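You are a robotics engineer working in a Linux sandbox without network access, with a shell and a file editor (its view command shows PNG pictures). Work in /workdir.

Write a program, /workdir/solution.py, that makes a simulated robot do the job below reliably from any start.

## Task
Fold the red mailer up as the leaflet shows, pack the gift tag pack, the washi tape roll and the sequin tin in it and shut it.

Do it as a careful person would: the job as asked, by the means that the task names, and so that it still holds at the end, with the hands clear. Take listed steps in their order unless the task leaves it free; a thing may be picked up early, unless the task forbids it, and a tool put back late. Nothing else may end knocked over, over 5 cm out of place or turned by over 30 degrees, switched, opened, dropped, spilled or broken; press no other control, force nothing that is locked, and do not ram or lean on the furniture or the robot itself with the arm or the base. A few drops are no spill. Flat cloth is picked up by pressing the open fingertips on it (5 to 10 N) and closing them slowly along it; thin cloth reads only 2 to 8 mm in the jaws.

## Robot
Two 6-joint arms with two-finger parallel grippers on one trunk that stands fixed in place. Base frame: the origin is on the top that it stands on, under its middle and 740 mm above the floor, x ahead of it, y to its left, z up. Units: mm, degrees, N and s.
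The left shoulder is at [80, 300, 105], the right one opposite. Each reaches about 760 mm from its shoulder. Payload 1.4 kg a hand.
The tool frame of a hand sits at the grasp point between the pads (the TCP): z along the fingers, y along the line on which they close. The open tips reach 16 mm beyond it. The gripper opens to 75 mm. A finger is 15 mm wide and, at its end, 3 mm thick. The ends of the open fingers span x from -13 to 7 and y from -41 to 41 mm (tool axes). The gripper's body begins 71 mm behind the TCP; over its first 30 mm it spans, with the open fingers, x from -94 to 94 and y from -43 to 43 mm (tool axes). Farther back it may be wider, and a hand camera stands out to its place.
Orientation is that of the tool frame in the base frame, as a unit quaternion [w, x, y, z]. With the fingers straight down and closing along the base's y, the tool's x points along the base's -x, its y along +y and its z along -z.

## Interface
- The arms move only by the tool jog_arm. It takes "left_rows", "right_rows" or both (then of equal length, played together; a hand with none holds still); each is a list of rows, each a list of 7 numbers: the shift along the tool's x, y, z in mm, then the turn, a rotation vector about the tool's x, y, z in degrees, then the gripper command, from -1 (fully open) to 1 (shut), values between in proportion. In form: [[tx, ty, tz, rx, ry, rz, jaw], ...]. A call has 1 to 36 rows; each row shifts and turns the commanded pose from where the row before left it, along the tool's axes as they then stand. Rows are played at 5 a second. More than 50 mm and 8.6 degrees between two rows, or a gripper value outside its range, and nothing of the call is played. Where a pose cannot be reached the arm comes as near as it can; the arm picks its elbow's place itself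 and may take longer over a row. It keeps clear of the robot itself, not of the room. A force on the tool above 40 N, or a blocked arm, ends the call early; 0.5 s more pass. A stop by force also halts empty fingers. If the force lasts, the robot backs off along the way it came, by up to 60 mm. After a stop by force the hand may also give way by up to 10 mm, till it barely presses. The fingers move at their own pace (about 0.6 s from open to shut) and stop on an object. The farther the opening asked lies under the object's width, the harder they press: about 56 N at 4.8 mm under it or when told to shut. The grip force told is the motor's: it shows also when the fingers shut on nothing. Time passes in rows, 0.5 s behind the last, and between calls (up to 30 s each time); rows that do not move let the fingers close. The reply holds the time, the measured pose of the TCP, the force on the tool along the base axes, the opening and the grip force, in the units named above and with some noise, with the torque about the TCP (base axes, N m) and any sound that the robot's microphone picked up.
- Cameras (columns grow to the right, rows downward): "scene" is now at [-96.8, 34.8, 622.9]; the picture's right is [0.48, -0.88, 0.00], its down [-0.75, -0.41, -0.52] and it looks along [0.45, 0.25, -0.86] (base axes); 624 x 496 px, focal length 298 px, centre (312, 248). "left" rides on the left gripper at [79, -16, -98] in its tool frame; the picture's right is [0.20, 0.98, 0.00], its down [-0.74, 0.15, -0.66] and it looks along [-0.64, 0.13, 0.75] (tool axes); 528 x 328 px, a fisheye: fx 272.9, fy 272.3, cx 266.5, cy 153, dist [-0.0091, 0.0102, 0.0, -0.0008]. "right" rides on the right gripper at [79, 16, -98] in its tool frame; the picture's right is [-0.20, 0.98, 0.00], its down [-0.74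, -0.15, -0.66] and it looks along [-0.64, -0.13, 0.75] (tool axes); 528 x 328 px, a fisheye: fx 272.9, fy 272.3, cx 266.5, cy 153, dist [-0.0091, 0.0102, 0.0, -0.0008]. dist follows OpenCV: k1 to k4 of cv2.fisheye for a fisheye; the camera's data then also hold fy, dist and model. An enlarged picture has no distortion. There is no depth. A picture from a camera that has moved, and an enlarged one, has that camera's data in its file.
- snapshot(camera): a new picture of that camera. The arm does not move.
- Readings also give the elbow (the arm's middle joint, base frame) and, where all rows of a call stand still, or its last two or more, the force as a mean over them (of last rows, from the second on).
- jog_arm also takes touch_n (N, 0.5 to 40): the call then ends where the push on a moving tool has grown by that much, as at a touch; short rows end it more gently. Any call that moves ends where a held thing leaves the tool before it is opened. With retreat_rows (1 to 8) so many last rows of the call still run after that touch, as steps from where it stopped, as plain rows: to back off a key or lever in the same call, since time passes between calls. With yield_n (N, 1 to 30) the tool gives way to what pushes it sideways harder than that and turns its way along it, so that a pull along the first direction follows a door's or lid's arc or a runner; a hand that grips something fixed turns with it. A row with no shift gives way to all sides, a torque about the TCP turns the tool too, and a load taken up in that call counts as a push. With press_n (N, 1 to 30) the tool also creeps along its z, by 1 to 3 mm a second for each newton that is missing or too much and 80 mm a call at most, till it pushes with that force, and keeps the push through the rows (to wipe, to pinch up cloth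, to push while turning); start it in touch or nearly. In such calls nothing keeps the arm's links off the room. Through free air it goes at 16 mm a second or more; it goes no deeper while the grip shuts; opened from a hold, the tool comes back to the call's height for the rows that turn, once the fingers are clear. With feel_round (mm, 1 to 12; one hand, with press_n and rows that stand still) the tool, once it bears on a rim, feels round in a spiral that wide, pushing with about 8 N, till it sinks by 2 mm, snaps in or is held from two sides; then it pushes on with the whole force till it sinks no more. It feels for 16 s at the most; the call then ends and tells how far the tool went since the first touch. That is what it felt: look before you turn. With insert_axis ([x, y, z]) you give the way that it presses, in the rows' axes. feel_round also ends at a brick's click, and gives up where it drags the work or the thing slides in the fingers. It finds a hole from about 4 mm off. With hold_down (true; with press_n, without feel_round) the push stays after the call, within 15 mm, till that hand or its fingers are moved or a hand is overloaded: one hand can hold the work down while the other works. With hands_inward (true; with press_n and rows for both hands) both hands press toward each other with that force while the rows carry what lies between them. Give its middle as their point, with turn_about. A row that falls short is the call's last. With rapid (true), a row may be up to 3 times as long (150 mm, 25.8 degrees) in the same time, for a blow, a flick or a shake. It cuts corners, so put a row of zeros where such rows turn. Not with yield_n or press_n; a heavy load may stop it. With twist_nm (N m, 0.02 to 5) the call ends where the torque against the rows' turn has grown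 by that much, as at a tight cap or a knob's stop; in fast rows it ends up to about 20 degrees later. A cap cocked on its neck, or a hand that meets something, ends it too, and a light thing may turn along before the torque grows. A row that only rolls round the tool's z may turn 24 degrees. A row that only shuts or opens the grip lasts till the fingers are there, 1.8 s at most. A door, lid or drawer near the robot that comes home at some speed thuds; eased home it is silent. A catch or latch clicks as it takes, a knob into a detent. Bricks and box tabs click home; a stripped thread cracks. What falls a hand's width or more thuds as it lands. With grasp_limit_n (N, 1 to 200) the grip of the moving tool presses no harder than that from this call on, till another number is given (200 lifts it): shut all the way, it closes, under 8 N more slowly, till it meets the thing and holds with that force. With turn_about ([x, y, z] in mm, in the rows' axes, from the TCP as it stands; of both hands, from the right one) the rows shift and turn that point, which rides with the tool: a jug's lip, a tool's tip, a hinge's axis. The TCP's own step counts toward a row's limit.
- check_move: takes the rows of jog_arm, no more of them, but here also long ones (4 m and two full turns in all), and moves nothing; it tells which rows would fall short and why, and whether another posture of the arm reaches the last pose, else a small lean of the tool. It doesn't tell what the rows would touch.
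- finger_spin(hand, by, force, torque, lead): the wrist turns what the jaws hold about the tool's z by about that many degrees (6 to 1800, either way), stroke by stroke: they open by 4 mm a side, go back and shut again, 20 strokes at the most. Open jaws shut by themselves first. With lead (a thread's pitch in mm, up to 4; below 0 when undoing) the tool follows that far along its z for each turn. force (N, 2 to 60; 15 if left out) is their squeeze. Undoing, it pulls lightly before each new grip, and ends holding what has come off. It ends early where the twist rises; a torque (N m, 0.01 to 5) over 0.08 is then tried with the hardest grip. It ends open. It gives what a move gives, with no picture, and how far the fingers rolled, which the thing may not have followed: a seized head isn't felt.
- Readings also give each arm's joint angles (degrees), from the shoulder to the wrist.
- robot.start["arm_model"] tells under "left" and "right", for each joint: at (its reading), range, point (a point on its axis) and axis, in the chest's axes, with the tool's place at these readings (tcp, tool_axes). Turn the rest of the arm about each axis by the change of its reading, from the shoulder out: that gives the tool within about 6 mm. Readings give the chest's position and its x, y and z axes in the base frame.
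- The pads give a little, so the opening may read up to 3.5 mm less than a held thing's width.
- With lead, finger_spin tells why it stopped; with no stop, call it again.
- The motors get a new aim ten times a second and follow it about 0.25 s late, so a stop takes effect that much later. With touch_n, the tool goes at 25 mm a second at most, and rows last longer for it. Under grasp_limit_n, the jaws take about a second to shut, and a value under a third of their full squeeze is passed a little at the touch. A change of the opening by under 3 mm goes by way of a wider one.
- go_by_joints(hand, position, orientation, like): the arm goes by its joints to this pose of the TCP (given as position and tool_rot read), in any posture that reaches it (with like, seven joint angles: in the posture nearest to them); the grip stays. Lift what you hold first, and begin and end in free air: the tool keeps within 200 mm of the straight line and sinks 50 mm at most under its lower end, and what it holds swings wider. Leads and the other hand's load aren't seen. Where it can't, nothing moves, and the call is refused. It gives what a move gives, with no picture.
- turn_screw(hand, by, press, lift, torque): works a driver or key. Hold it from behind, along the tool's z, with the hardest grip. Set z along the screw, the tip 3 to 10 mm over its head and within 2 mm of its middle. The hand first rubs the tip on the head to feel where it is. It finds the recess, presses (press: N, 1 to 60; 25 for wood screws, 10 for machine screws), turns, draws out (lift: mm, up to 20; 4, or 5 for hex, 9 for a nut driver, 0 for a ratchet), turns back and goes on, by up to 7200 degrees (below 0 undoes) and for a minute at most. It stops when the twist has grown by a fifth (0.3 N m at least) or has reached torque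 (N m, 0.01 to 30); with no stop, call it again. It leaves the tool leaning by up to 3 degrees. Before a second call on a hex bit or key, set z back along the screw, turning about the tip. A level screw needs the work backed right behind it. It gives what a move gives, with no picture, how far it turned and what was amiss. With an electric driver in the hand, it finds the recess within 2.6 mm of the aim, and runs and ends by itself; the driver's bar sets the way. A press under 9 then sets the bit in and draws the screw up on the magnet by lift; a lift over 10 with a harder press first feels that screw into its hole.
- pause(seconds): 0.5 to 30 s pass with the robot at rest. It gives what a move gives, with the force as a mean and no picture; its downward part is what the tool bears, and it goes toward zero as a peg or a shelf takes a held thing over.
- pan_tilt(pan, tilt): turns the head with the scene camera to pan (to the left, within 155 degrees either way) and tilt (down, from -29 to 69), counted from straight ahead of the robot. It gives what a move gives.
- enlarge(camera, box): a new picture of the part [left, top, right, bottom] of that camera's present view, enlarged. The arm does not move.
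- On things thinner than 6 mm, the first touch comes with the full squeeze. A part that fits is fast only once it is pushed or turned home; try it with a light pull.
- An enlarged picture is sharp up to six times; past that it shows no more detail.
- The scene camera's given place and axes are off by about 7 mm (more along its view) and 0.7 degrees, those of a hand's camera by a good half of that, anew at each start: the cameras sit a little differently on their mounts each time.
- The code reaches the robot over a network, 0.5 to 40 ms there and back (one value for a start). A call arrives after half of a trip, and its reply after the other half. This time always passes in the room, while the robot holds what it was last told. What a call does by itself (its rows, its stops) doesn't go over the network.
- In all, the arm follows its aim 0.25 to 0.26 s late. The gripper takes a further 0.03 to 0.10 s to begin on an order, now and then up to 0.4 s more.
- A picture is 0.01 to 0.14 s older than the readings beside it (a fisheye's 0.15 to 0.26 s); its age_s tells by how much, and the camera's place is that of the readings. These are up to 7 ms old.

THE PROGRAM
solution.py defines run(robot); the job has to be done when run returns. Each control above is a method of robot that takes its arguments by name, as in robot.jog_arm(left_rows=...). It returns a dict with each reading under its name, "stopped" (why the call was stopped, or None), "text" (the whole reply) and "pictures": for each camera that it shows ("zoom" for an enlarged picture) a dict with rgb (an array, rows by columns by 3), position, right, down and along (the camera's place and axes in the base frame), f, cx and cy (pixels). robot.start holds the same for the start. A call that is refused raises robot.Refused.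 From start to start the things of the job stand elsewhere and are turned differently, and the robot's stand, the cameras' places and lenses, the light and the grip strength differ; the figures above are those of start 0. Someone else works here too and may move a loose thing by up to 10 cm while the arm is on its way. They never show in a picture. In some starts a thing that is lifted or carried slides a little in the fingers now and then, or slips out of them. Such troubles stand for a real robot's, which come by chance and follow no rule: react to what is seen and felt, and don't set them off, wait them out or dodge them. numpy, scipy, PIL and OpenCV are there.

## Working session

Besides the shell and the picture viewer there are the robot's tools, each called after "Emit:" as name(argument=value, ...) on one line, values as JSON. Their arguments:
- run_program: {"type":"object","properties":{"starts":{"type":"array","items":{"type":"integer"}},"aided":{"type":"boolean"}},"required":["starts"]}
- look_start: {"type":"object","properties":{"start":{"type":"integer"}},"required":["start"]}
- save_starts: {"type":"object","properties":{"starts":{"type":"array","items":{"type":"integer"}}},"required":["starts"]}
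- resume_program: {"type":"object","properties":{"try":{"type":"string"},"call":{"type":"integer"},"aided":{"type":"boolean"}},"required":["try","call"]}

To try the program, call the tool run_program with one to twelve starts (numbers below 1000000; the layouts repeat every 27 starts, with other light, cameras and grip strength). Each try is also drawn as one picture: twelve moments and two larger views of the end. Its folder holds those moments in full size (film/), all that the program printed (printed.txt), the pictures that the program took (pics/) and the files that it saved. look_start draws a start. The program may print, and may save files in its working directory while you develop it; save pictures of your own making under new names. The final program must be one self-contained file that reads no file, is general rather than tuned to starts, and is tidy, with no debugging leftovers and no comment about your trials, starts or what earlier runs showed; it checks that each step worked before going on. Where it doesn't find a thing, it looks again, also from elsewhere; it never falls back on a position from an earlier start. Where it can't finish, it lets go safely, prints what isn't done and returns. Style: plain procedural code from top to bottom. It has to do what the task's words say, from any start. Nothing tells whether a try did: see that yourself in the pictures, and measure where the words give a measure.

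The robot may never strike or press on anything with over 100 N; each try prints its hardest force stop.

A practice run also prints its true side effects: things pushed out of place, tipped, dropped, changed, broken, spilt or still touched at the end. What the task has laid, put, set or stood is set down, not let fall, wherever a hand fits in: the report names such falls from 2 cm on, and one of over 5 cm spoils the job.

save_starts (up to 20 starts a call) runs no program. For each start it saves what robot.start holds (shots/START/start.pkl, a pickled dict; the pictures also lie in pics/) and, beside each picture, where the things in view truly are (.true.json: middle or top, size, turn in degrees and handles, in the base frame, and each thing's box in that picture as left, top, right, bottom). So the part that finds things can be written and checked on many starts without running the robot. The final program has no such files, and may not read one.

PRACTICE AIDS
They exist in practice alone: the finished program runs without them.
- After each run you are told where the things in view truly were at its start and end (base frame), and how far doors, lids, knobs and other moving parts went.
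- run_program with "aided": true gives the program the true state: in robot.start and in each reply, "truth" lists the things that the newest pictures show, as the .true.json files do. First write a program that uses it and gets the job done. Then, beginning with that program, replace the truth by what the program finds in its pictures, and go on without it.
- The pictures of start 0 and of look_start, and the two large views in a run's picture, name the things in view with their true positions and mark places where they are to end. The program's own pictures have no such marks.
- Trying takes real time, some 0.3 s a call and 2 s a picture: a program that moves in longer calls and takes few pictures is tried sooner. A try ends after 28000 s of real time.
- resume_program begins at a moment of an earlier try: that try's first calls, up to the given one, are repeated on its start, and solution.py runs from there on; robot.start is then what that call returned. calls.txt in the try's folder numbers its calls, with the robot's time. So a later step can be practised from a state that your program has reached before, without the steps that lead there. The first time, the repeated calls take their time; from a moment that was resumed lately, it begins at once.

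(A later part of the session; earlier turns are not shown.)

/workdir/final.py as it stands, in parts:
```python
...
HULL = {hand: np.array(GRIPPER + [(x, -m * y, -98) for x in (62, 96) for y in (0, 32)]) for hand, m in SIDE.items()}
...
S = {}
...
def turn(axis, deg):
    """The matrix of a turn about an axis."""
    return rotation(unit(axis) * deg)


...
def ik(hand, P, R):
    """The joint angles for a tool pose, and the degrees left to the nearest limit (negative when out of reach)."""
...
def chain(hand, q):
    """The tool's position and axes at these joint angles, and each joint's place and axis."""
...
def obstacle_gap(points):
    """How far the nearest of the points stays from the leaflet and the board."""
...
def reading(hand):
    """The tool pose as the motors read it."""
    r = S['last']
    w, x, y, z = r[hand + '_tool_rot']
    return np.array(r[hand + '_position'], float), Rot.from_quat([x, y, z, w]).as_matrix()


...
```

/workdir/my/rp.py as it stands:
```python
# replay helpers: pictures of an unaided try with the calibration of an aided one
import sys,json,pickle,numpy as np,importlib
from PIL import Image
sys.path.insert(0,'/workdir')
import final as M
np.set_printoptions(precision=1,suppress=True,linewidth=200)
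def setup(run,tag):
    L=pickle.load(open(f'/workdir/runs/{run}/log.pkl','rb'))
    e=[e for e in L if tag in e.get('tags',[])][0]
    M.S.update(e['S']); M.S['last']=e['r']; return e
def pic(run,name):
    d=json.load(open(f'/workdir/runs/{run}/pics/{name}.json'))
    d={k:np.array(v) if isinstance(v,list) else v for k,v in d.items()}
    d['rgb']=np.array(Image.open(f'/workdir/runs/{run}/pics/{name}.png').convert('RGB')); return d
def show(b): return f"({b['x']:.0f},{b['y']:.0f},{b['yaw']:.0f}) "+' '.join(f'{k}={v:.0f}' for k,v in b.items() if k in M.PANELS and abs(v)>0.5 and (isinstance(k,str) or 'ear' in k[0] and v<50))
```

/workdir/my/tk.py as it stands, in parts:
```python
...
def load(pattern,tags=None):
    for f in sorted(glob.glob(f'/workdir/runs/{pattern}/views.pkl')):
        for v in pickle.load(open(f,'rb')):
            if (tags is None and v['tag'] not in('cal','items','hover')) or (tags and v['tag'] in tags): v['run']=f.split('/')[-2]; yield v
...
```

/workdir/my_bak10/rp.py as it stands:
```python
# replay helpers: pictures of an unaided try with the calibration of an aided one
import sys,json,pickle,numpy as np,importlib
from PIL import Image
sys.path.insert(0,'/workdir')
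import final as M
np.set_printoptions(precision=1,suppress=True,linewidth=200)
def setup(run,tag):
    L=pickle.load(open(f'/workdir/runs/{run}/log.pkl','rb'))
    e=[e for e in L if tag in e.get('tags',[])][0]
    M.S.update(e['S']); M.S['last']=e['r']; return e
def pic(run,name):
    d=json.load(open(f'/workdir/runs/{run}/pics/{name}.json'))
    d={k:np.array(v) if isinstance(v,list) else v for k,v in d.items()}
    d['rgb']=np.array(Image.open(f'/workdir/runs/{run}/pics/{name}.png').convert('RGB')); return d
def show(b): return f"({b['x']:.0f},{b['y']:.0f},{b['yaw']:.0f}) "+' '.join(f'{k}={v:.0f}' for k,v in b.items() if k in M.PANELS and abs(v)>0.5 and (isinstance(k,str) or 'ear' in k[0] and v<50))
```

View /tmp/pm.png

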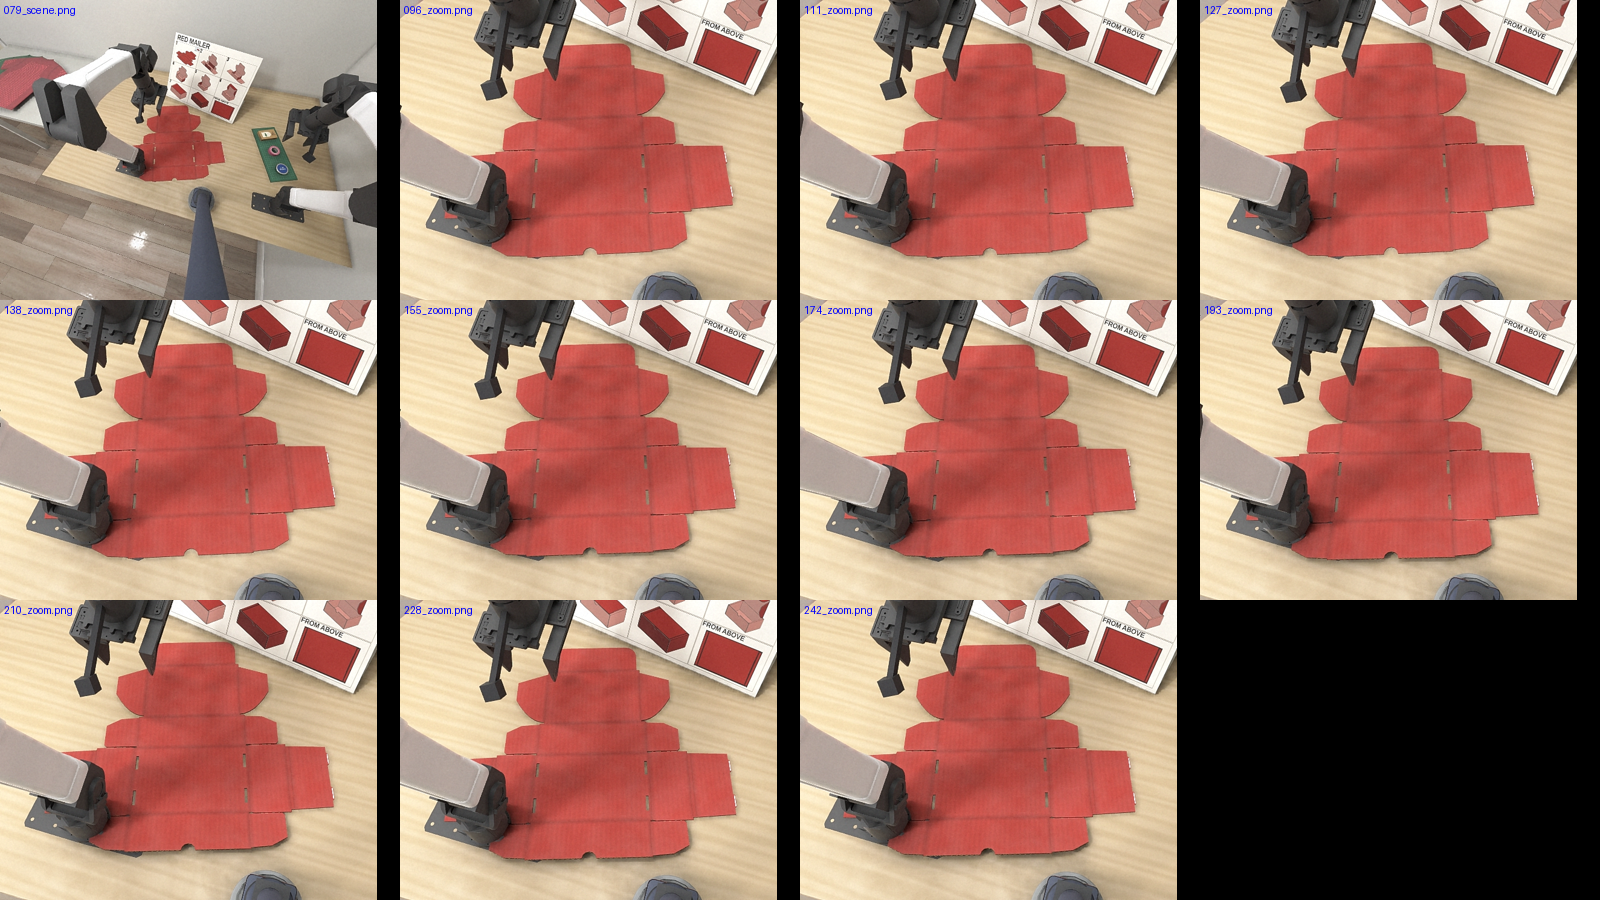

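```bash
cd /workdir && for r in 084_start8 084_start35 086_start35 086_start62 087_start89; do echo == $r; head -24 runs/$r/lines.txt | cut -c1-200; done
```

```text
== 084_start8
spot gift tag pack 0.81 [ 385. -251.    9.] 292 (array([ 390., -248.,   14.]), -66.0, 0)
spot washi tape roll 0.72 [ 301. -280.    9.] None (array([ 306., -280.,   14.]), -69.0, 0)
spot sequin tin 0.72 [ 218. -311.    9.] None (array([ 222., -312.,   14.]), -69.0, 0)
leaflet 0.95 [467.7 126.4   0. ] -107
board (array([ 300.5, -277.6,    0. ]), array([135.5,  58.3]))
blank (146,85,283)  0.92 140.00 true (148,90,283) 
ROOMY (136,10,283)  [ 20. 160.   0.] 28
calibrated [7, 7] 64
{'scene': array([-0.5,  0.7, -2.9,  0.4, -0.4, -0.4]), 'left': array([-0.4, -0.6,  0.1,  0. ,  2.2, -1.6,  2. , -1.7, -0.7,  0.2, -0.8, -0.4,  2. ,  4. ,  5.5, -0. ,  0.2, -0. ]), 'right': array([ 0.4
leaflet 1.0 [473.6 137.8   0. ] -106
board (array([ 307.1, -273.5,    0. ]), array([136.8,  57.8]))
ROOMY (149,90,283)  [14. 66.  0.] 23
ROOMY (114,136,331)  [80. -8.  0.] 3
ROOMY (138,34,235)  [ 60. -40.   0.] 29
shove l 95,272,7 F 5,2,3 w0 (149,90,283) 
shove l 87,271,7 F 3,1,4 w0 (143,98,291) 
shove l 88,274,7 F 4,-0,4 w0 (135,108,301) 
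shove l 86,276,7 F 4,1,4 w0 (127,115,310) 
shove l 87,279,7 F 4,1,2 w0 (117,120,320) 
shove l 86,283,7 F 4,-0,4 w0 (107,122,329) 
LOOK make_room (107,122,330)  mis121  | err
ROOMY (107,122,330)  [88.  0.  0.] 4
ROOMY (50,128,378)  [132.   0.   0.] 10
ROOMY (140,75,282)  [20. 80.  0.] 25
== 084_start35
spot gift tag pack 0.82 [ 372. -256.    9.] 292 (array([ 390., -248.,   14.]), -66.0, 0)
spot washi tape roll 0.75 [ 289. -287.    9.] None (array([ 306., -280.,   14.]), -69.0, 0)
spot sequin tin 0.77 [ 207. -321.    9.] None (array([ 222., -312.,   14.]), -69.0, 0)
leaflet 0.93 [456.7 119.8   0. ] -106
board (array([ 297. , -291.8,    0. ]), array([138.1,  60.5]))
blank (136,73,284)  0.98 140.00 true (148,90,283) 
ROOMY (137,10,284)  [ 14. 166.   0.] 31
calibrated [7, 7] 60
{'scene': array([-5.4,  5.6, 11.3,  1.7, -0.5,  0.1]), 'left': array([-0.2, -0.4,  0. ,  0. ,  2.2, -1.8,  1.4, -2.2, -0.3,  0.1, -0.8, -0.3, -1. , -3.1,  6.4,  0.2, -0.1, -0.3]), 'right': array([ 0.6
leaflet 1.0 [472.8 140.7   0. ] -105
board (array([ 308.1, -272.5,    0. ]), array([138.3,  59.6]))
ROOMY (149,90,284)  [14. 72.  0.] 23
ROOMY (114,135,332)  [80. -8.  0.] 3
ROOMY (139,34,236)  [ 60. -40.   0.] 29
shove l 93,271,7 F 5,3,3 w0 (149,90,283) 
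shove l 84,272,7 F 5,1,5 w0 (143,98,291) 
shove l 87,274,6 F 5,0,4 w0 (135,107,301) 
shove l 85,279,6 F 3,-2,5 w0 (126,113,310) 
shove l 87,282,6 F 3,0,3 w0 (116,118,320) 
shove l 85,285,6 F 3,-1,6 w0 (107,121,329) 
LOOK make_room (107,120,330)  mis157  | err
ROOMY (107,120,330)  [88.  0.  0.] 4
ROOMY (50,127,378)  [132.   0.   0.] 10
ROOMY (140,74,282)  [14. 86.  0.] 25
== 086_start35
spot gift tag pack 0.82 [ 372. -256.    9.] 292 (array([ 390., -248.,   14.]), -66.0, 0)
spot washi tape roll 0.75 [ 289. -287.    9.] None (array([ 306., -280.,   14.]), -69.0, 0)
spot sequin tin 0.77 [ 207. -321.    9.] None (array([ 222., -312.,   14.]), -69.0, 0)
leaflet 0.97 [456.4 119.7   0. ] -105
board (array([ 297.2, -292.2,    0. ]), array([137.7,  60.9]))
ROOMY (272,97,185)  [-74.   0.   5.] 3
blank (136,73,284)  0.98 149.00 true (148,90,283) 
ROOMY (137,10,284)  [ 14. 166.   0.] 31
calibrated [7, 7] 66
{'scene': array([-5.3,  5.7, 11.4,  1.7, -0.5,  0.1]), 'left': array([-0.2, -0.5,  0.2, -0.1,  2.2, -1.9,  1.6, -2.3, -0.3,  0.2, -0.8, -0.3, -1. , -3.2,  6.2,  0.2, -0. , -0.3]), 'right': array([ 0.6
leaflet 1.0 [474.  140.6   0. ] -105
board (array([ 308.8, -272.2,    0. ]), array([138.5,  59.6]))
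ROOMY (149,90,284)  [14. 72.  0.] 23
ROOMY (114,135,332)  [80. -8.  0.] 3
ROOMY (139,34,236)  [ 60. -40.   0.] 29
shove l 93,272,7 F 5,1,3 w0 (149,90,283) 
shove l 87,271,7 F 4,-0,4 w0 (144,99,291) 
shove l 84,274,7 F 5,1,4 w0 (136,108,300) 
shove l 87,276,7 F 3,0,4 w0 (127,115,310) 
shove l 87,280,6 F 4,1,3 w0 (117,119,320) 
shove l 85,284,7 F 4,1,4 w0 (107,122,329) 
LOOK make_room (107,121,-30)  mis158  | err
ROOMY (107,121,-30)  [88.  0.  0.] 4
ROOMY (51,127,18)  [132.   0.   0.] 10
== 086_start62
spot gift tag pack 0.81 [ 384. -240.    9.] 292 (array([ 390., -248.,   14.]), -66.0, 0)
spot washi tape roll 0.73 [ 302. -268.    9.] None (array([ 306., -280.,   14.]), -69.0, 0)
spot sequin tin 0.68 [ 220. -299.    9.] None (array([ 222., -312.,   14.]), -69.0, 0)
leaflet 0.89 [466.  132.7   0. ] -109
board (array([ 296.3, -262.5,    0. ]), array([132.3,  55.3]))
ROOMY (272,97,185)  [-68.   6.   5.] 3
blank (150,99,282)  0.91 -28.00 true (148,90,283) 
ROOMY (136,10,282)  [ 20. 148.   0.] 30
calibrated [7, 7] 62
{'scene': array([ -0.3,   7.4, -12. ,   0.7,   0.4,  -1. ]), 'left': array([-0.4, -0.4,  0.1,  0. ,  2.2, -1.7,  3.2, -1.8, -0.9,  0.1, -0.8, -0.2, -8.3,  1.4,  4.1,  0.3,  0.2, -0.2]), 'right': array
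leaflet 1.0 [474.7 138.5   0. ] -106
board (array([ 308. , -274.1,    0. ]), array([136.3,  57.4]))
ROOMY (150,90,283)  [14. 66.  0.] 22
ROOMY (116,136,331)  [74. -8.  0.] 3
ROOMY (140,34,235)  [ 60. -40.   0.] 29
shove l 95,271,7 F 5,2,4 w0 (150,90,283) 
shove l 86,271,6 F 4,-1,4 w0 (144,99,291) 
shove l 88,273,6 F 4,1,4 w0 (136,107,301) 
shove l 86,277,6 F 4,0,4 w0 (127,115,310) 
shove l 88,278,6 F 3,1,3 w0 (118,119,320) 
shove l 89,282,6 F 3,0,4 w0 (107,122,-30) 
LOOK make_room (107,121,-30)  mis151  | err
ROOMY (107,121,-30)  [88.  0.  0.] 4
ROOMY (51,127,18)  [132.   0.   0.] 10
== 087_start89
spot gift tag pack 0.85 [ 398. -244.    9.] 292 (array([ 390., -248.,   14.]), -66.0, 0)
spot washi tape roll 0.76 [ 311. -275.    9.] None (array([ 306., -280.,   14.]), -69.0, 0)
spot sequin tin 0.70 [ 226. -307.    9.] None (array([ 222., -312.,   14.]), -69.0, 0)
leaflet 1.0 [481.4 143.7   0. ] -106
board (array([ 302.8, -275.4,    0. ]), array([138.5,  57.8]))
ROOMY (272,97,185)  [-54.   12.    3.5] 2
blank (149,94,283)  1.03 -16.00 true (148,90,283) 
ROOMY (137,10,283)  [ 28. 146.   0.] 23
calibrated [7, 7] 66
{'scene': array([ 4.9,  3.5, 15.6,  0.3,  0.1, -0.6]), 'left': array([-0.4, -0.5,  0.1, -0. ,  2.2, -1.8,  1.7, -0.6, -0.1,  0.2, -0.8, -0.3, -3.4,  0.4,  1.5, -0. ,  0.2, -0.2]), 'right': array([ 0.4
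leaflet 1.0 [473.3 139.2   0. ] -106
board (array([ 306.8, -273.1,    0. ]), array([135.8,  56.9]))
ROOMY (149,91,283)  [14. 72.  0.] 23
ROOMY (114,136,331)  [80. -8.  0.] 3
ROOMY (138,35,235)  [ 60. -40.   0.] 29
shove l 96,273,7 F 5,1,3 w0 (149,91,283) 
shove l 86,272,7 F 5,0,4 w0 (144,99,291) 
shove l 84,275,7 F 4,1,4 w0 (136,108,300) 
shove l 88,277,7 F 4,1,4 w0 (127,114,311) 
shove l 88,281,7 F 3,1,5 w0 (117,119,320) 
shove l 84,286,7 F 3,0,4 w0 (107,121,329) 
LOOK make_room (107,121,330)  mis130  | err
ROOMY (107,121,330)  [88.  0.  0.] 4
ROOMY (50,127,378)  [132.   0.   0.] 10
```

```bash
cd /workdir && sed -n 2108,2374p final.py
```

```text
def front_up():
    """Raise the front wall and lay the blank crosswise."""
    raise_front()
    spots = {hand: sideways_spot(hand) for hand in BASE}
    stops = {hand: len(best_carry(hand, spots[hand])[3]) for hand in BASE}
    S['turner'] = hand = min(BASE,
                             key=lambda h: spots[h]['cost'] - 3 * stops[h] + 10 * (SIDE[h] * axes(S['box'])[0][0] > 0))
    turn_blank(hand, spots[hand])


def back_up():
    """Raise the back wall and turn the blank to face the robot."""
    hand = S['turner']
    raise_back(OTHER[hand])
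    turn_blank(hand, roomy(dict(x=285, y=55 * SIDE[hand], yaw=90 + 138 * SIDE[hand])))
    turn_blank(hand, roomy(dict(x=280, y=0, yaw=270)))


# ---- Step 3: ears and side walls -------------------------------------------------------------------------------------

def steady_front(hand):
    """Hold the front wall with this hand, unless it does already."""
    if ('held', hand) in S:
        return
    goal = pose_of(roomy(BENCH, lambda box: ease_at(box, 'wall', OTHER[hand]), 4))
    for _ in attempts('take hold of the front wall'):
        if tried(hold_wall, S['box'], hand, goal):
            S['box']['front'] = 83
            look(goal)
            if pinching(hand) and lies_at(goal):
                return
            let_go(hand)
        look({**goal, 'front': 45})


def turn_in_ear(hand, wall):
    """Fold an ear until it is seen to stand square."""
    ear = wall + ' ear', -SIDE[hand]
    for _ in until(lambda: angle(ear) > 70, f'fold a {wall} ear in', 5):
        steady_front(OTHER[hand])
        tried(fold_ear, S['box'], hand, wall)
        look({ear: 97} if wall == 'front' else {ear: 88, 'back': angle('back') - 8})
    S['box'][ear] = 90


def ears_in():
    """Fold all four ears, each pair while the other hand holds the front wall."""
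    for hand in BASE:
        if ('held', hand) in S:
            go_home(OTHER[hand])
            let_go(hand)
            look({'front': 50})
        turn_in_ear(hand, 'front')
        turn_in_ear(hand, 'back')


def build_side(hand):
    """Raise, roll and lock one side wall."""
    box = S['box']
    (roll_side if angle(('outer', -SIDE[hand])) < 15 else catch_side)(box, hand)
    comb_side(box, hand)
    lock_side(box, hand)
    leave(hand)
    let_go(OTHER[hand])


def erect_side(hand):
    """Work on a side wall until it is seen to stand with the hands off."""
    side = [(name, -SIDE[hand]) for name in ('outer', 'top', 'inner')]
    for attempt in until(lambda: angle(side[0]) > 75, 'lock a side wall', 4):
        steady_front(OTHER[hand])
        if angle('back') < 86:
            tried(square_back, S['box'], hand, 30 if attempt else 5)
            look({'back': 86})
        steady_front(OTHER[hand])
        tried(build_side, hand)
        sprung = [dict(zip(side, (48, 45, inner)), front=85 if angle(('outer', SIDE[hand])) else 55)
                  for inner in (64, 0)]
        look(dict(zip(side, (90, 90, 90)), front=85, back=88), *sprung)
    S['box'].update(zip(side, (90, 90, 90)))


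def sides_up():
    """Lock both side walls."""
    for hand in ('right', 'left'):
        erect_side(hand)


# ---- Step 4: packing -------------------------------------------------------------------------------------------------

# Where each thing goes in the mailer (x towards the packing hand, y), and the hand's tilt.
ITEMS = {'gift tag pack': (20, -2, 30), 'washi tape roll': (-19, 24, 40), 'sequin tin': (-34, -22, 18)}

# The corners of the area that is searched for the things.
TABLE = (-120, -750), (600, 750)


def search(name):
    """Place and yaw of a thing, looked for with the head and then with the hands; None if it is nowhere in sight."""
    if name not in S['seen']:
        go_home()
        spot_items(snap('scene'))
    for x, y in [*S['spots'], (220, 470), (220, -470), (70, 580), (70, -580)]:
        hand = 'left' if y > 0 else 'right'
        out = np.array([x, y, 0]) - BASE[hand]
        p = BASE[hand] + unit(out) * np.clip(np.linalg.norm(out), 230, 340) + 150 * UP
        if name not in S['seen']:
            for roll in (90, -90):
                swing(hand, *pose_at(hand, p, leaning(hand, p, 5, roll)), jaw=-1)
                wait(0.5)
                spot_items(snap(hand))
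            go_home(hand)
    return S['seen'].pop(name, None)


def seen_in_box(name, view, likeness):
    """Whether a picture shows the thing between the walls."""
    centre = inside(S['box'], 0, 0, 0)[:2]
    score, p, _ = locate_item(view, name, centre - 90, centre + 90, 19)
    return score > likeness and in_box(p)


def packed(name, closely):
    """Whether the head sees the thing in the mailer, or else, if it is to be looked for closely, a hand."""
    if seen_in_box(name, close_up(rim_points(S['box']), 25), 0.38):
        return True
    return closely and seen_in_box(name, peek(S['box'], 'left'), 0.55)


def fetch(hand, name, p, yaw):
    """Move neighbours out of the fingers' way, take the thing and put it in its place."""
    x, y, tilt = ITEMS[name]
    p, R, yaw = hover(hand, name, p, yaw, min(tilt, 32))
    for other in [other for other in S['seen'] if yaw is not None and finger_room(p, R, other) < 7]:
        pick(hand, *hover(hand, other, *S['seen'].pop(other), 30)[:2])
        set_aside(S['box'], hand, other)
        p, R, yaw = hover(hand, name, *S['seen'].pop(name, (p, yaw)), min(tilt, 32))
    pick(hand, p, R)
    box = look()
    place(box, hand, x, y, tilt)
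    if yaw is not None:
        nudge(box, hand, y + 12, tilt + 3)
    withdraw(box, hand)


def pack(name):
    """Fetch a thing until it is in the mailer, finding it anew if it was moved or slipped."""
    released = False
    for _ in attempts(f'pack the {name}', 5):
        place = search(name)
        if in_box(place[0]) if place else released:
            return
        if place:
            released = tried(fetch, S.setdefault('packer', 'left' if place[0][1] > 0 else 'right'), name, *place)
        look()
        if packed(name, released or not place):
            return


def pack_all():
    """Pack the three things."""
    while S['to pack']:
        pack(S['to pack'][0])
        del S['to pack'][0]
    go_home()


# ---- Step 5: the lid -------------------------------------------------------------------------------------------------

def recentre():
    """Bring the mailer back to the bench if it has wandered."""
    box = S['box']
    hand = 'left' if box['y'] < 0 else 'right'
    if abs(box['y']) > 24 or not lies_at(BENCH, 50, 8):
        if tried(hold_box, box, hand, BENCH):
            let_go(hand)
        look(BENCH)


def wings_in():
    """Fold the lid wings until both are seen to stand square."""
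    wings = [('wing', m) for m in (1, -1)]
    for _ in until(lambda: min(map(angle, wings)) > 84, 'fold the lid wings', 4):
        recentre()
        if min(map(angle, wings)) < 42:
            tried(bend_wings, S['box'])
            look({'lid': 0, **dict.fromkeys(wings, 58)})
        if min(map(angle, wings)) > 42:
            tried(crease_wings, S['box'])
            go_home()
            look({'lid': 0, **dict.fromkeys(wings, 93)})
    S['box'].update(dict.fromkeys(wings, 93))


def bend_tuck():
    """Fold the tuck flap while the other hand holds the mailer, and leave it where the lid is shut."""
    hold_box(S['box'], 'right', TUCKING_SPOT)
    fold_tuck(look(TUCKING_SPOT), 'left')
    go_home('left')
    bring(look({'tuck': 52, 'back': 85}), 'right', SHUTTING_SPOT)
    let_go('right')


def tuck_in():
    """Fold the tuck flap until it is seen to stay bent."""
    for _ in attempts('fold the tuck flap'):
        recentre()
        tried(bend_tuck)
        if look({**SHUTTING_SPOT, 'tuck': 52})['tuck'] > 35:
            return


def close_lid():
    """Shut the lid against the other hand and press it home."""
    back_stop(S['box'], 'right')
    look()
    look_across('left')
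    if lid_opening() > 16:
        shut(S['box'], 'left')
        go_home('left')
        look_at_lid()
    if lid_opening() <= 16:
        press_home(S['box'], 'left')
    go_home('left')
    back_off('right', 90)
    go_home('right')


def lid_down():
    """Work on the lid until it is seen to be shut with the hands off."""
    for _ in attempts('shut the lid', 5):
        tried(close_lid)
        look_at_lid()
        go_home()
        if lid_opening() < 5:
            return


# ---- The job ---------------------------------------------------------------------------------------------------------

STEPS = [('find the mailer', survey), ('raise the front wall', front_up), ('raise the back wall', back_up),
         ('turn the ears in', ears_in), ('lock the side walls', sides_up), ('pack the three things', pack_all),
         ('fold the lid wings', wings_in), ('fold the tuck flap', tuck_in), ('shut the lid', lid_down)]


def run(robot):
    """Fold, pack and shut the mailer; if that cannot be done, let go and tell what is left."""
    begin(robot)
    left = list(STEPS)
    if not room_to_work():
        print('The leaflet or the board leaves no room to fold. Not done:', ', '.join(what for what, _ in left))
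        return
    try:
        while left:
            what, step = left[0]
            for _ in attempts(what):
                if tried(step):
                    break
                if step is not survey:
                    find_again()
            del left[0]
        print('The mailer is folded, packed and shut.')
    except Exception as trouble:
        clear_hands()
        print(f'Could not {trouble}.' if isinstance(trouble, Unfinished) else repr(trouble), 'Not done:',
              ', '.join(what for what, _ in left))
```

Emit:
look_start(start=12)

```text
clock: 0.0
left_position: [306.3, 295.6, 178.6]
left_tool_rot: [0.246, 0.001, 0.969, -0.005]
left_ft_force: [0.7, 0.0, -0.5]
left_wrist_torque: [-0.03, 0.01, 0.0]
left_width: 75.0
left_finger_force: 0.1
left_joint angles: [0.7, -21.1, 0.0, 111.2, 61.3, 89.8, 0.7]
left_elbow: [-15.0, 301.0, 351.1]
right_position: [397.1, -295.0, 118.9]
right_tool_rot: [-0.017, 0.002, 1.0, 0.004]
right_ft_force: [-0.6, -0.1, -0.7]
right_wrist_torque: [-0.01, 0.01, 0.02]
right_width: 75.0
right_finger_force: 0.0
right_joint angles: [0.5, 26.4, 0.0, 73.7, 81.8, 89.6, 0.7]
right_elbow: [197.0, -298.9, 342.1]
chest position: [-0.1, -0.0, 105.1]
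chest axes: [[1.0, 0.0, 0.0], [0.0, 1.0, 0.0], [0.0, 0.0, 1.0]]
head pan, tilt: [-41.8, 55.5]
pictures: runs/094_start12/pics/000_scene.png, runs/094_start12/pics/000_right.png, runs/094_start12/pics/000_left.png
```

```bash
cd /workdir && ls runs | grep -E "start(12|39|66|93)$"; ls runs/088_start93 runs/088_start93/pics; ls shots | head -40 | tr '\n' ' '; grep -n "def raise_front" -A14 my/main2.py; grep -n "def centre_blank" -A16 my/main2.py
```

```text
011_start12
084_start12
085_start12
088_start93
094_start12
runs/088_start93:
calls.txt
film
film.png
pics
printed.txt
solution.py

runs/088_start93/pics:
000_left.json
000_left.png
000_right.json
000_right.png
000_scene.json
000_scene.png
002_scene.json
002_scene.png
0 1 10 11 12 13 14 15 16 17 18 19 2 20 21 22 23 24 25 26 27 28 29 3 30 34 35 39 4 5 6 61 62 66 7 8 88 89 9 93 216:def raise_front():
217-    for attempt in until(lambda: angle('front') > 17, 'raise the front wall', 10):
218-        ease, hand, x = front_flipper(S['box'])
219-        if (ease < 0 or S['box']['x'] < 165) and attempt < 5:
220-            make_room(attempt == 0)
221-        else:
222-            tried(flip, hand, S['box'], 'front', x, 52, 4 + DIPS[attempt % 3], min(18 + attempt, 24))
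223-            go_home()
224-            look({'front': 35})
225-
226-
227-def pose_of(box):
228-    return {k: box[k] for k in ('x', 'y', 'yaw')}
229-
230-
171:def centre_blank():
172-    for _ in range(5):
173-        box = find_blank()
174-        middle = 175 + 60 * axes(box)[0][1]
175-        goal = roomy(dict(x=np.clip(box['x'] + 10, middle - 15, middle + 20), y=10, yaw=box['yaw']), flipping_ease)
176-        if lies_at(goal, 40) or goal['cost'] > 15:
177-            return
178-        tried(slide, box, goal); expect(0, 'slid', **goal)
179-        go_home()
180-    find_blank()
181-
182-
183-def calibrate():
184-    for _ in attempts('match the cameras to the arms', 2):
185-        scene = close_up(rim_points(S['box']), 12)
186-        pictures = {hand: [] for hand in BASE}
187-        for hand, m in SIDE.items():
```

View /workdir/runs/088_start93/film.png

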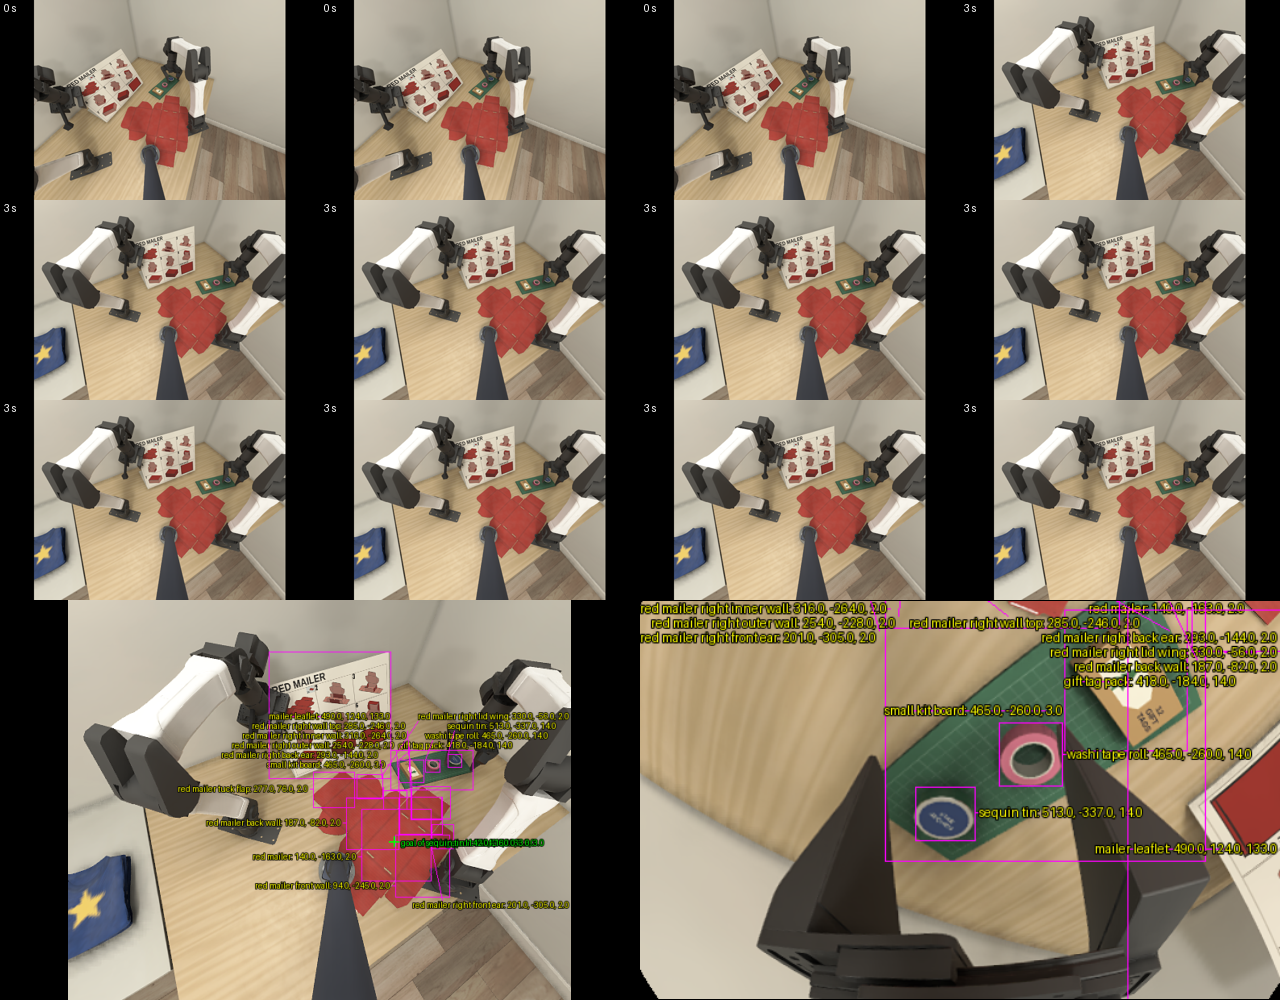

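```bash
cd /workdir && python3 - <<'E'
import json,glob
for s in (12,39,66,93):
  for f in sorted(glob.glob(f'shots/{s}/pics/*true.json'))[:3]:
    d=json.load(open(f))
    d=d if isinstance(d,list) else d.get('things',d)
    for t in d:
        if 'mailer ' in t['name'] and 'leaflet' not in t['name']: continue
        print(s,f.split('/')[-1],{k:v for k,v in t.items() if k!='box'})
  break
E
cat runs/085_start12/lines.txt | head -60 | cut -c1-180
```

```text
12 000_left.true.json {'name': 'red mailer', 'centre': [140.0, -163.0, 2.0], 'size': [196.0, 123.0, 3.0], 'yaw': -30.0, 'tilt': 0, 'foot_top_z': [0.0, 3.0]}
12 000_left.true.json {'name': 'gift tag pack', 'centre': [418.0, -184.0, 14.0], 'size': [80.0, 50.0, 16.0], 'yaw': 35.0, 'tilt': 0, 'foot_top_z': [6.0, 22.0]}
12 000_left.true.json {'name': 'washi tape roll', 'centre': [465.0, -260.0, 14.0], 'size': [46.0, 45.0, 16.0], 'yaw': 32.0, 'tilt': 0, 'foot_top_z': [6.0, 22.0]}
12 000_left.true.json {'name': 'sequin tin', 'centre': [513.0, -337.0, 14.0], 'size': [50.0, 50.0, 16.0], 'yaw': 32.0, 'tilt': 0, 'foot_top_z': [6.0, 22.0]}
12 000_left.true.json {'name': 'small kit board', 'centre': [465.0, -260.0, 3.0], 'size': [120.0, 280.0, 6.0], 'yaw': 32.0, 'tilt': 0, 'foot_top_z': [0.0, 6.0]}
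12 000_left.true.json {'name': 'mailer leaflet', 'centre': [490.0, 124.0, 133.0], 'size': [420.0, 193.0, 265.0], 'yaw': -48.0, 'tilt': 0, 'foot_top_z': [0.0, 265.0]}
12 000_right.true.json {'name': 'red mailer', 'centre': [140.0, -163.0, 2.0], 'size': [196.0, 123.0, 3.0], 'yaw': -30.0, 'tilt': 0, 'foot_top_z': [0.0, 3.0]}
12 000_right.true.json {'name': 'gift tag pack', 'centre': [418.0, -184.0, 14.0], 'size': [80.0, 50.0, 16.0], 'yaw': 35.0, 'tilt': 0, 'foot_top_z': [6.0, 22.0]}
12 000_right.true.json {'name': 'washi tape roll', 'centre': [465.0, -260.0, 14.0], 'size': [46.0, 45.0, 16.0], 'yaw': 32.0, 'tilt': 0, 'foot_top_z': [6.0, 22.0]}
12 000_right.true.json {'name': 'sequin tin', 'centre': [513.0, -337.0, 14.0], 'size': [50.0, 50.0, 16.0], 'yaw': 32.0, 'tilt': 0, 'foot_top_z': [6.0, 22.0]}
12 000_right.true.json {'name': 'small kit board', 'centre': [465.0, -260.0, 3.0], 'size': [120.0, 280.0, 6.0], 'yaw': 32.0, 'tilt': 0, 'foot_top_z': [0.0, 6.0]}
12 000_right.true.json {'name': 'mailer leaflet', 'centre': [490.0, 124.0, 133.0], 'size': [420.0, 193.0, 265.0], 'yaw': -48.0, 'tilt': 0, 'foot_top_z': [0.0, 265.0]}
12 000_scene.true.json {'name': 'red mailer', 'centre': [140.0, -163.0, 2.0], 'size': [196.0, 123.0, 3.0], 'yaw': -30.0, 'tilt': 0, 'foot_top_z': [0.0, 3.0]}
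12 000_scene.true.json {'name': 'gift tag pack', 'centre': [418.0, -184.0, 14.0], 'size': [80.0, 50.0, 16.0], 'yaw': 35.0, 'tilt': 0, 'foot_top_z': [6.0, 22.0]}
12 000_scene.true.json {'name': 'washi tape roll', 'centre': [465.0, -260.0, 14.0], 'size': [46.0, 45.0, 16.0], 'yaw': 32.0, 'tilt': 0, 'foot_top_z': [6.0, 22.0]}
12 000_scene.true.json {'name': 'sequin tin', 'centre': [513.0, -337.0, 14.0], 'size': [50.0, 50.0, 16.0], 'yaw': 32.0, 'tilt': 0, 'foot_top_z': [6.0, 22.0]}
12 000_scene.true.json {'name': 'small kit board', 'centre': [465.0, -260.0, 3.0], 'size': [120.0, 280.0, 6.0], 'yaw': 32.0, 'tilt': 0, 'foot_top_z': [0.0, 6.0]}
12 000_scene.true.json {'name': 'mailer leaflet', 'centre': [490.0, 124.0, 133.0], 'size': [420.0, 193.0, 265.0], 'yaw': -48.0, 'tilt': 0, 'foot_top_z': [0.0, 265.0]}cat: runs/085_start12/lines.txt: No such file or directory
```

```bash
cd /workdir && cat > /tmp/top.py <<'E'
import json,numpy as np,cv2,sys
from PIL import Image
def top(path):
    d=json.load(open(path+'.json')); im=np.array(Image.open(path+'.png').convert('RGB'))
    xs=np.arange(1100,-700,-2.); ys=np.arange(1000,-800,-2.)
    X,Y=np.meshgrid(xs,ys,indexing='ij'); P=np.dstack([X,Y,0*X])-d['position']
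    z=P@d['along']; u=d['cx']+d['f']*(P@d['right'])/z; v=d['cy']+d['f']*(P@d['down'])/z
    u[z<=0]=-1
    o=cv2.remap(im,u.astype('f4'),v.astype('f4'),cv2.INTER_LINEAR)
    for x in range(-600,1100,200):
        cv2.line(o,(0,int((1100-x)/2)),(900,int((1100-x)/2)),(0,0,255),1); cv2.putText(o,str(x),(2,int((1100-x)/2)),0,.4,(0,0,255))
    for y in range(-600,1000,200):
        cv2.line(o,(int((1000-y)/2),0),(int((1000-y)/2),900),(0,0,255),1); cv2.putText(o,str(y),(int((1000-y)/2),12),0,.4,(0,0,255))
    return o
Image.fromarray(np.hstack([top('runs/088_start93/pics/000_scene'),top('runs/088_start93/pics/002_scene')])).save('/tmp/pm.png')
E
python3 /tmp/top.py; grep -h -o "side effects.*leaflet[^;]*" -r runs/*/printed.txt | head
```

```text
(no output)
```

View /tmp/pm.png

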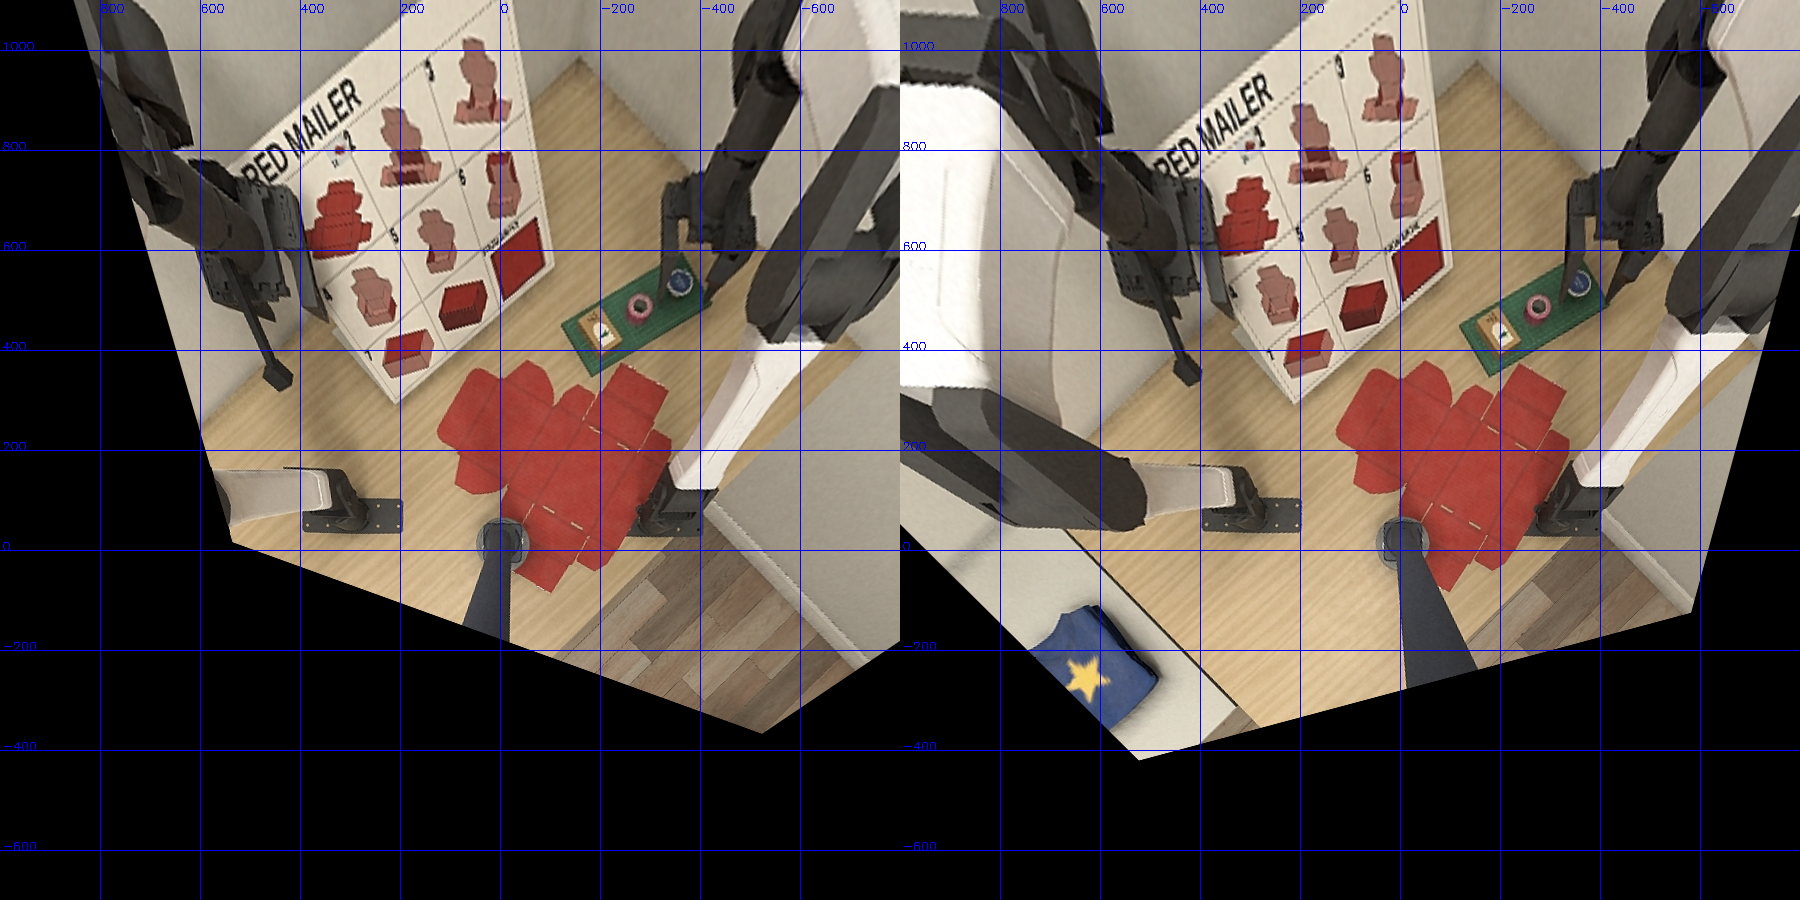

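```bash
cd /workdir && cat > /tmp/f12.py <<'E'
import sys; sys.path.insert(0,'/workdir/my')
from rp import *
for run in ('087_start89',):
    L=pickle.load(open(f'/workdir/runs/{run}/log.pkl','rb'))
    e=[e for e in L if 'S' in e][-1]; M.S.update(e['S'])
    B=M.turn(M.UP,-48); foot=np.array([418,59,0.])
    board=(np.array([465,-260,0.]),M.turn(M.UP,32),np.array([60,140]))
    tag=''
    rows={}
    for i,e in enumerate(L):
        M.S['last']=e['r']
        if e.get('tags'): tag=e['tags'][-1]
        for h in M.BASE:
            P,R=M.reading(h); pts=P+M.HULL[h]@R.T
            q=M.ik(h,P,R)[0]; J=np.array(M.chain(h,q)[2])
            arm=np.vstack([J[2]+(J[4]-J[2])*t for t in (0,.5,1)])
            wall=min((595-pts@[.72,.69,0]).min(),(595-45-arm@[.72,.69,0]).min())
            g=[]
            for du,dv in [(0,0),(0,50),(200,50),(250,50),(300,0),(300,50),(330,50)]:
                M.S['leaflet']=(foot+B@[du,dv,0],B); M.S['board']=None
                g.append(M.obstacle_gap(pts))
            M.S['leaflet']=None; M.S['board']=board
            k=(len(rows) if not rows or list(rows)[-1][1]!=tag else list(rows)[-1][0],tag)
            v=np.array([wall,*g,M.obstacle_gap(pts)])
            rows[k]=np.minimum(rows.get(k,v),v)
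    for k,v in rows.items():
        if v.min()<20: print(k,v.round())
E
python3 /tmp/f12.py; grep -n "VIEWPOINTS" -A3 final.py | head -12; grep -n "^BENCH\|_SPOT =" final.py
```

```text
(0, '') [  4. -94. -65.  83. 100. 100. 100. 100. 100.]
(1, 'calibrated') [ 96.  -7.  22.  37.  37.  34.  56.  76. 100.]
(2, 'shove') [ 83. -73. -41.  19.  32.  48.  61.  80. 100.]
(3, 'L:make_room') [ 96.   3.  21. 100. 100. 100. 100. 100. 100.]
(6, 'L:make_room') [ 95.  -1.  20. 100. 100. 100. 100. 100. 100.]
(11, 'L:raise_front') [ 99.   2.  24. 100. 100. 100. 100. 100. 100.]
(17, 'L:raise_front') [ 98.   3.  22. 100. 100. 100. 100. 100. 100.]
(18, 'astride') [ 98.   4.  22. 100. 100. 100. 100. 100. 100.]
(19, 'closing') [ 98.   3.  22. 100. 100. 100. 100. 100. 100.]
(20, 'gripped') [ 98.   3.  21. 100. 100. 100. 100. 100. 100.]
(21, 'carried') [ 98.   3.  22. 100. 100. 100. 100. 100. 100.]
(22, 'left') [ 98.   3.  21. 100. 100. 100. 100. 100. 100.]
(23, 'sideways') [ 98. -27.  17. 100. 100. 100. 100. 100. 100.]
(24, 'abut') [177. -21.  23. 100. 100. 100. 100. 100. 100.]
(25, 'anchored') [175. -23.  21. 100. 100. 100. 100. 100. 100.]
(26, 'squeezed') [173. -25.  19. 100. 100. 100. 100. 100. 100.]
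(27, 'flip') [188.  -9.  35.  87. 100. 100. 100. 100. 100.]
(29, 'L:raise_back') [ 98.  -1.  21. 100. 100. 100. 100. 100.  67.]
(30, 'L:bend_back') [ 60.  -3.   5. 100. 100. 100. 100. 100.  60.]
(31, 'level') [ 59.  -0.  -0. 100. 100. 100. 100. 100.  60.]
(32, 'under') [ 83. -21.  -6. 100. 100. 100. 100. 100.  60.]
(33, 'pinched') [ 83. -20.  -6. 100. 100. 100. 100. 100.  60.]
(34, 'arc') [115. -12.  24. 100. 100. 100. 100. 100.  60.]
(35, 'L:bend_back') [118.  14.  58. 100. 100. 100. 100. 100.  60.]
(36, 'low') [100.   9.  15. 100. 100. 100. 100. 100.  60.]
(41, 'free') [ 98.  -5.  20. 100. 100. 100. 100. 100.  60.]
(42, 'L:raise_back') [ 97.  -0.  20. 100. 100. 100. 100. 100. 100.]
(43, 'astride') [ 97.  -0.  20. 100. 100. 100. 100. 100. 100.]
(44, 'closing') [ 97.  -0.  20. 100. 100. 100. 100. 100. 100.]
(45, 'gripped') [ 97.  -0.  20. 100. 100. 100. 100. 100. 100.]
(46, 'carried') [ 97.  -0.  20. 100. 100. 100. 100. 100. 100.]
(47, 'left') [ 97.  -0.  20. 100. 100. 100. 100. 100. 100.]
(48, 'L:turn_blank') [ 97.   0.  20. 100. 100. 100. 100. 100. 100.]
(49, 'astride') [ 97.   0.  20. 100. 100. 100. 100. 100. 100.]
(50, 'closing') [ 97.   0.  21. 100. 100. 100. 100. 100. 100.]
(51, 'gripped') [ 97.   0.  21. 100. 100. 100. 100. 100. 100.]
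(52, 'carried') [ 97.   0.  21. 100. 100. 100. 100. 100. 100.]
(53, 'left') [ 97.   0.  21. 100. 100. 100. 100. 100. 100.]
(54, 'benched') [ 97.   0.  21. 100. 100. 100. 100. 100. 100.]
(55, 'astride') [ 97.   0.  21. 100. 100. 100. 100. 100. 100.]
(56, 'L:steady_front') [ 97.   0.  21. 100. 100. 100. 100. 100. 100.]
(64, 'L:turn_in_ear') [  51. -100.  -56.   19.   62.  100.  100.  100.  100.]
(65, 'by') [ 88. -82. -40.  20.  63. 100. 100. 100. 100.]
(66, 'ear') [138. -41.   3.  82. 100. 100. 100. 100. 100.]
(67, '5s') [160. -25.  19. 100. 100. 100. 100. 100. 100.]
(68, 'L:turn_in_ear') [ 98. -21.   3. 100. 100. 100. 100. 100. 100.]
(69, 'L:ears') [ 98.   3.  21. 100. 100. 100. 100. 100. 100.]
(80, 'by') [291.  88. 100. 100. 100. 100. 100. 100.  11.]
(87, 'L:turn_in_ear') [ 98.   8.  26. 100. 100. 100. 100. 100.  99.]
948:VIEWPOINTS = [(230, -40, 80, -50, 0, -90), (190, 10, 90, -80, 50, -120), (200, 160, 110, -90, 60, -120),
949-              (220, 150, 100, -110, 60, -110), (230, 210, 130, -80, 30, 30), (220, 80, 90, -20, 40, 120),
950-              (190, 40, 70, -60, 0, 110)]
951-
--
2014:            for x, y, z, azimuth, tilt, roll in VIEWPOINTS:
2015-                swing(hand, *pose_at(hand, [x, m * y, z], pointing(np.array([1., 0, 0]), m * azimuth, tilt, m * roll)),
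2016-                      jaw=-1)
2017-                wait(0.5)
1783:BENCH = dict(x=275, y=0, yaw=270)
1784:TUCKING_SPOT = dict(x=285, y=-15, yaw=270)
1785:SHUTTING_SPOT = dict(x=268, y=-10, yaw=252)
```

```bash
cd /workdir && python3 - <<'E'
from PIL import Image
a=Image.open('runs/088_start93/pics/000_left.png').convert('RGB').resize((1056,656))
b=Image.open('runs/088_start93/pics/002_scene.png').convert('RGB').crop((150,30,450,270)).resize((820,656))
im=Image.new('RGB',(1876,656)); im.paste(a,(0,0)); im.paste(b,(1056,0)); im.save('/tmp/pm.png')
E
grep -l "leaflet" runs/*/printed.txt | head; ls runs/087_start89/pics | grep -E "left|right" | head -40 | tr '\n' ' '
```

```text
runs/004_start8/printed.txt
runs/088_start93/printed.txt
000_left.json 000_left.png 000_right.json 000_right.png 012_left.json 012_left.png 015_left.json 015_left.png 019_left.json 019_left.png 022_left.json 022_left.png 026_left.json 026_left.png 030_left.json 030_left.png 033_left.json 033_left.png 040_right.json 040_right.png 044_right.json 044_right.png 047_right.json 047_right.png 051_right.json 051_right.png 055_right.json 055_right.png 059_right.json 059_right.png 062_right.json 062_right.png 
```

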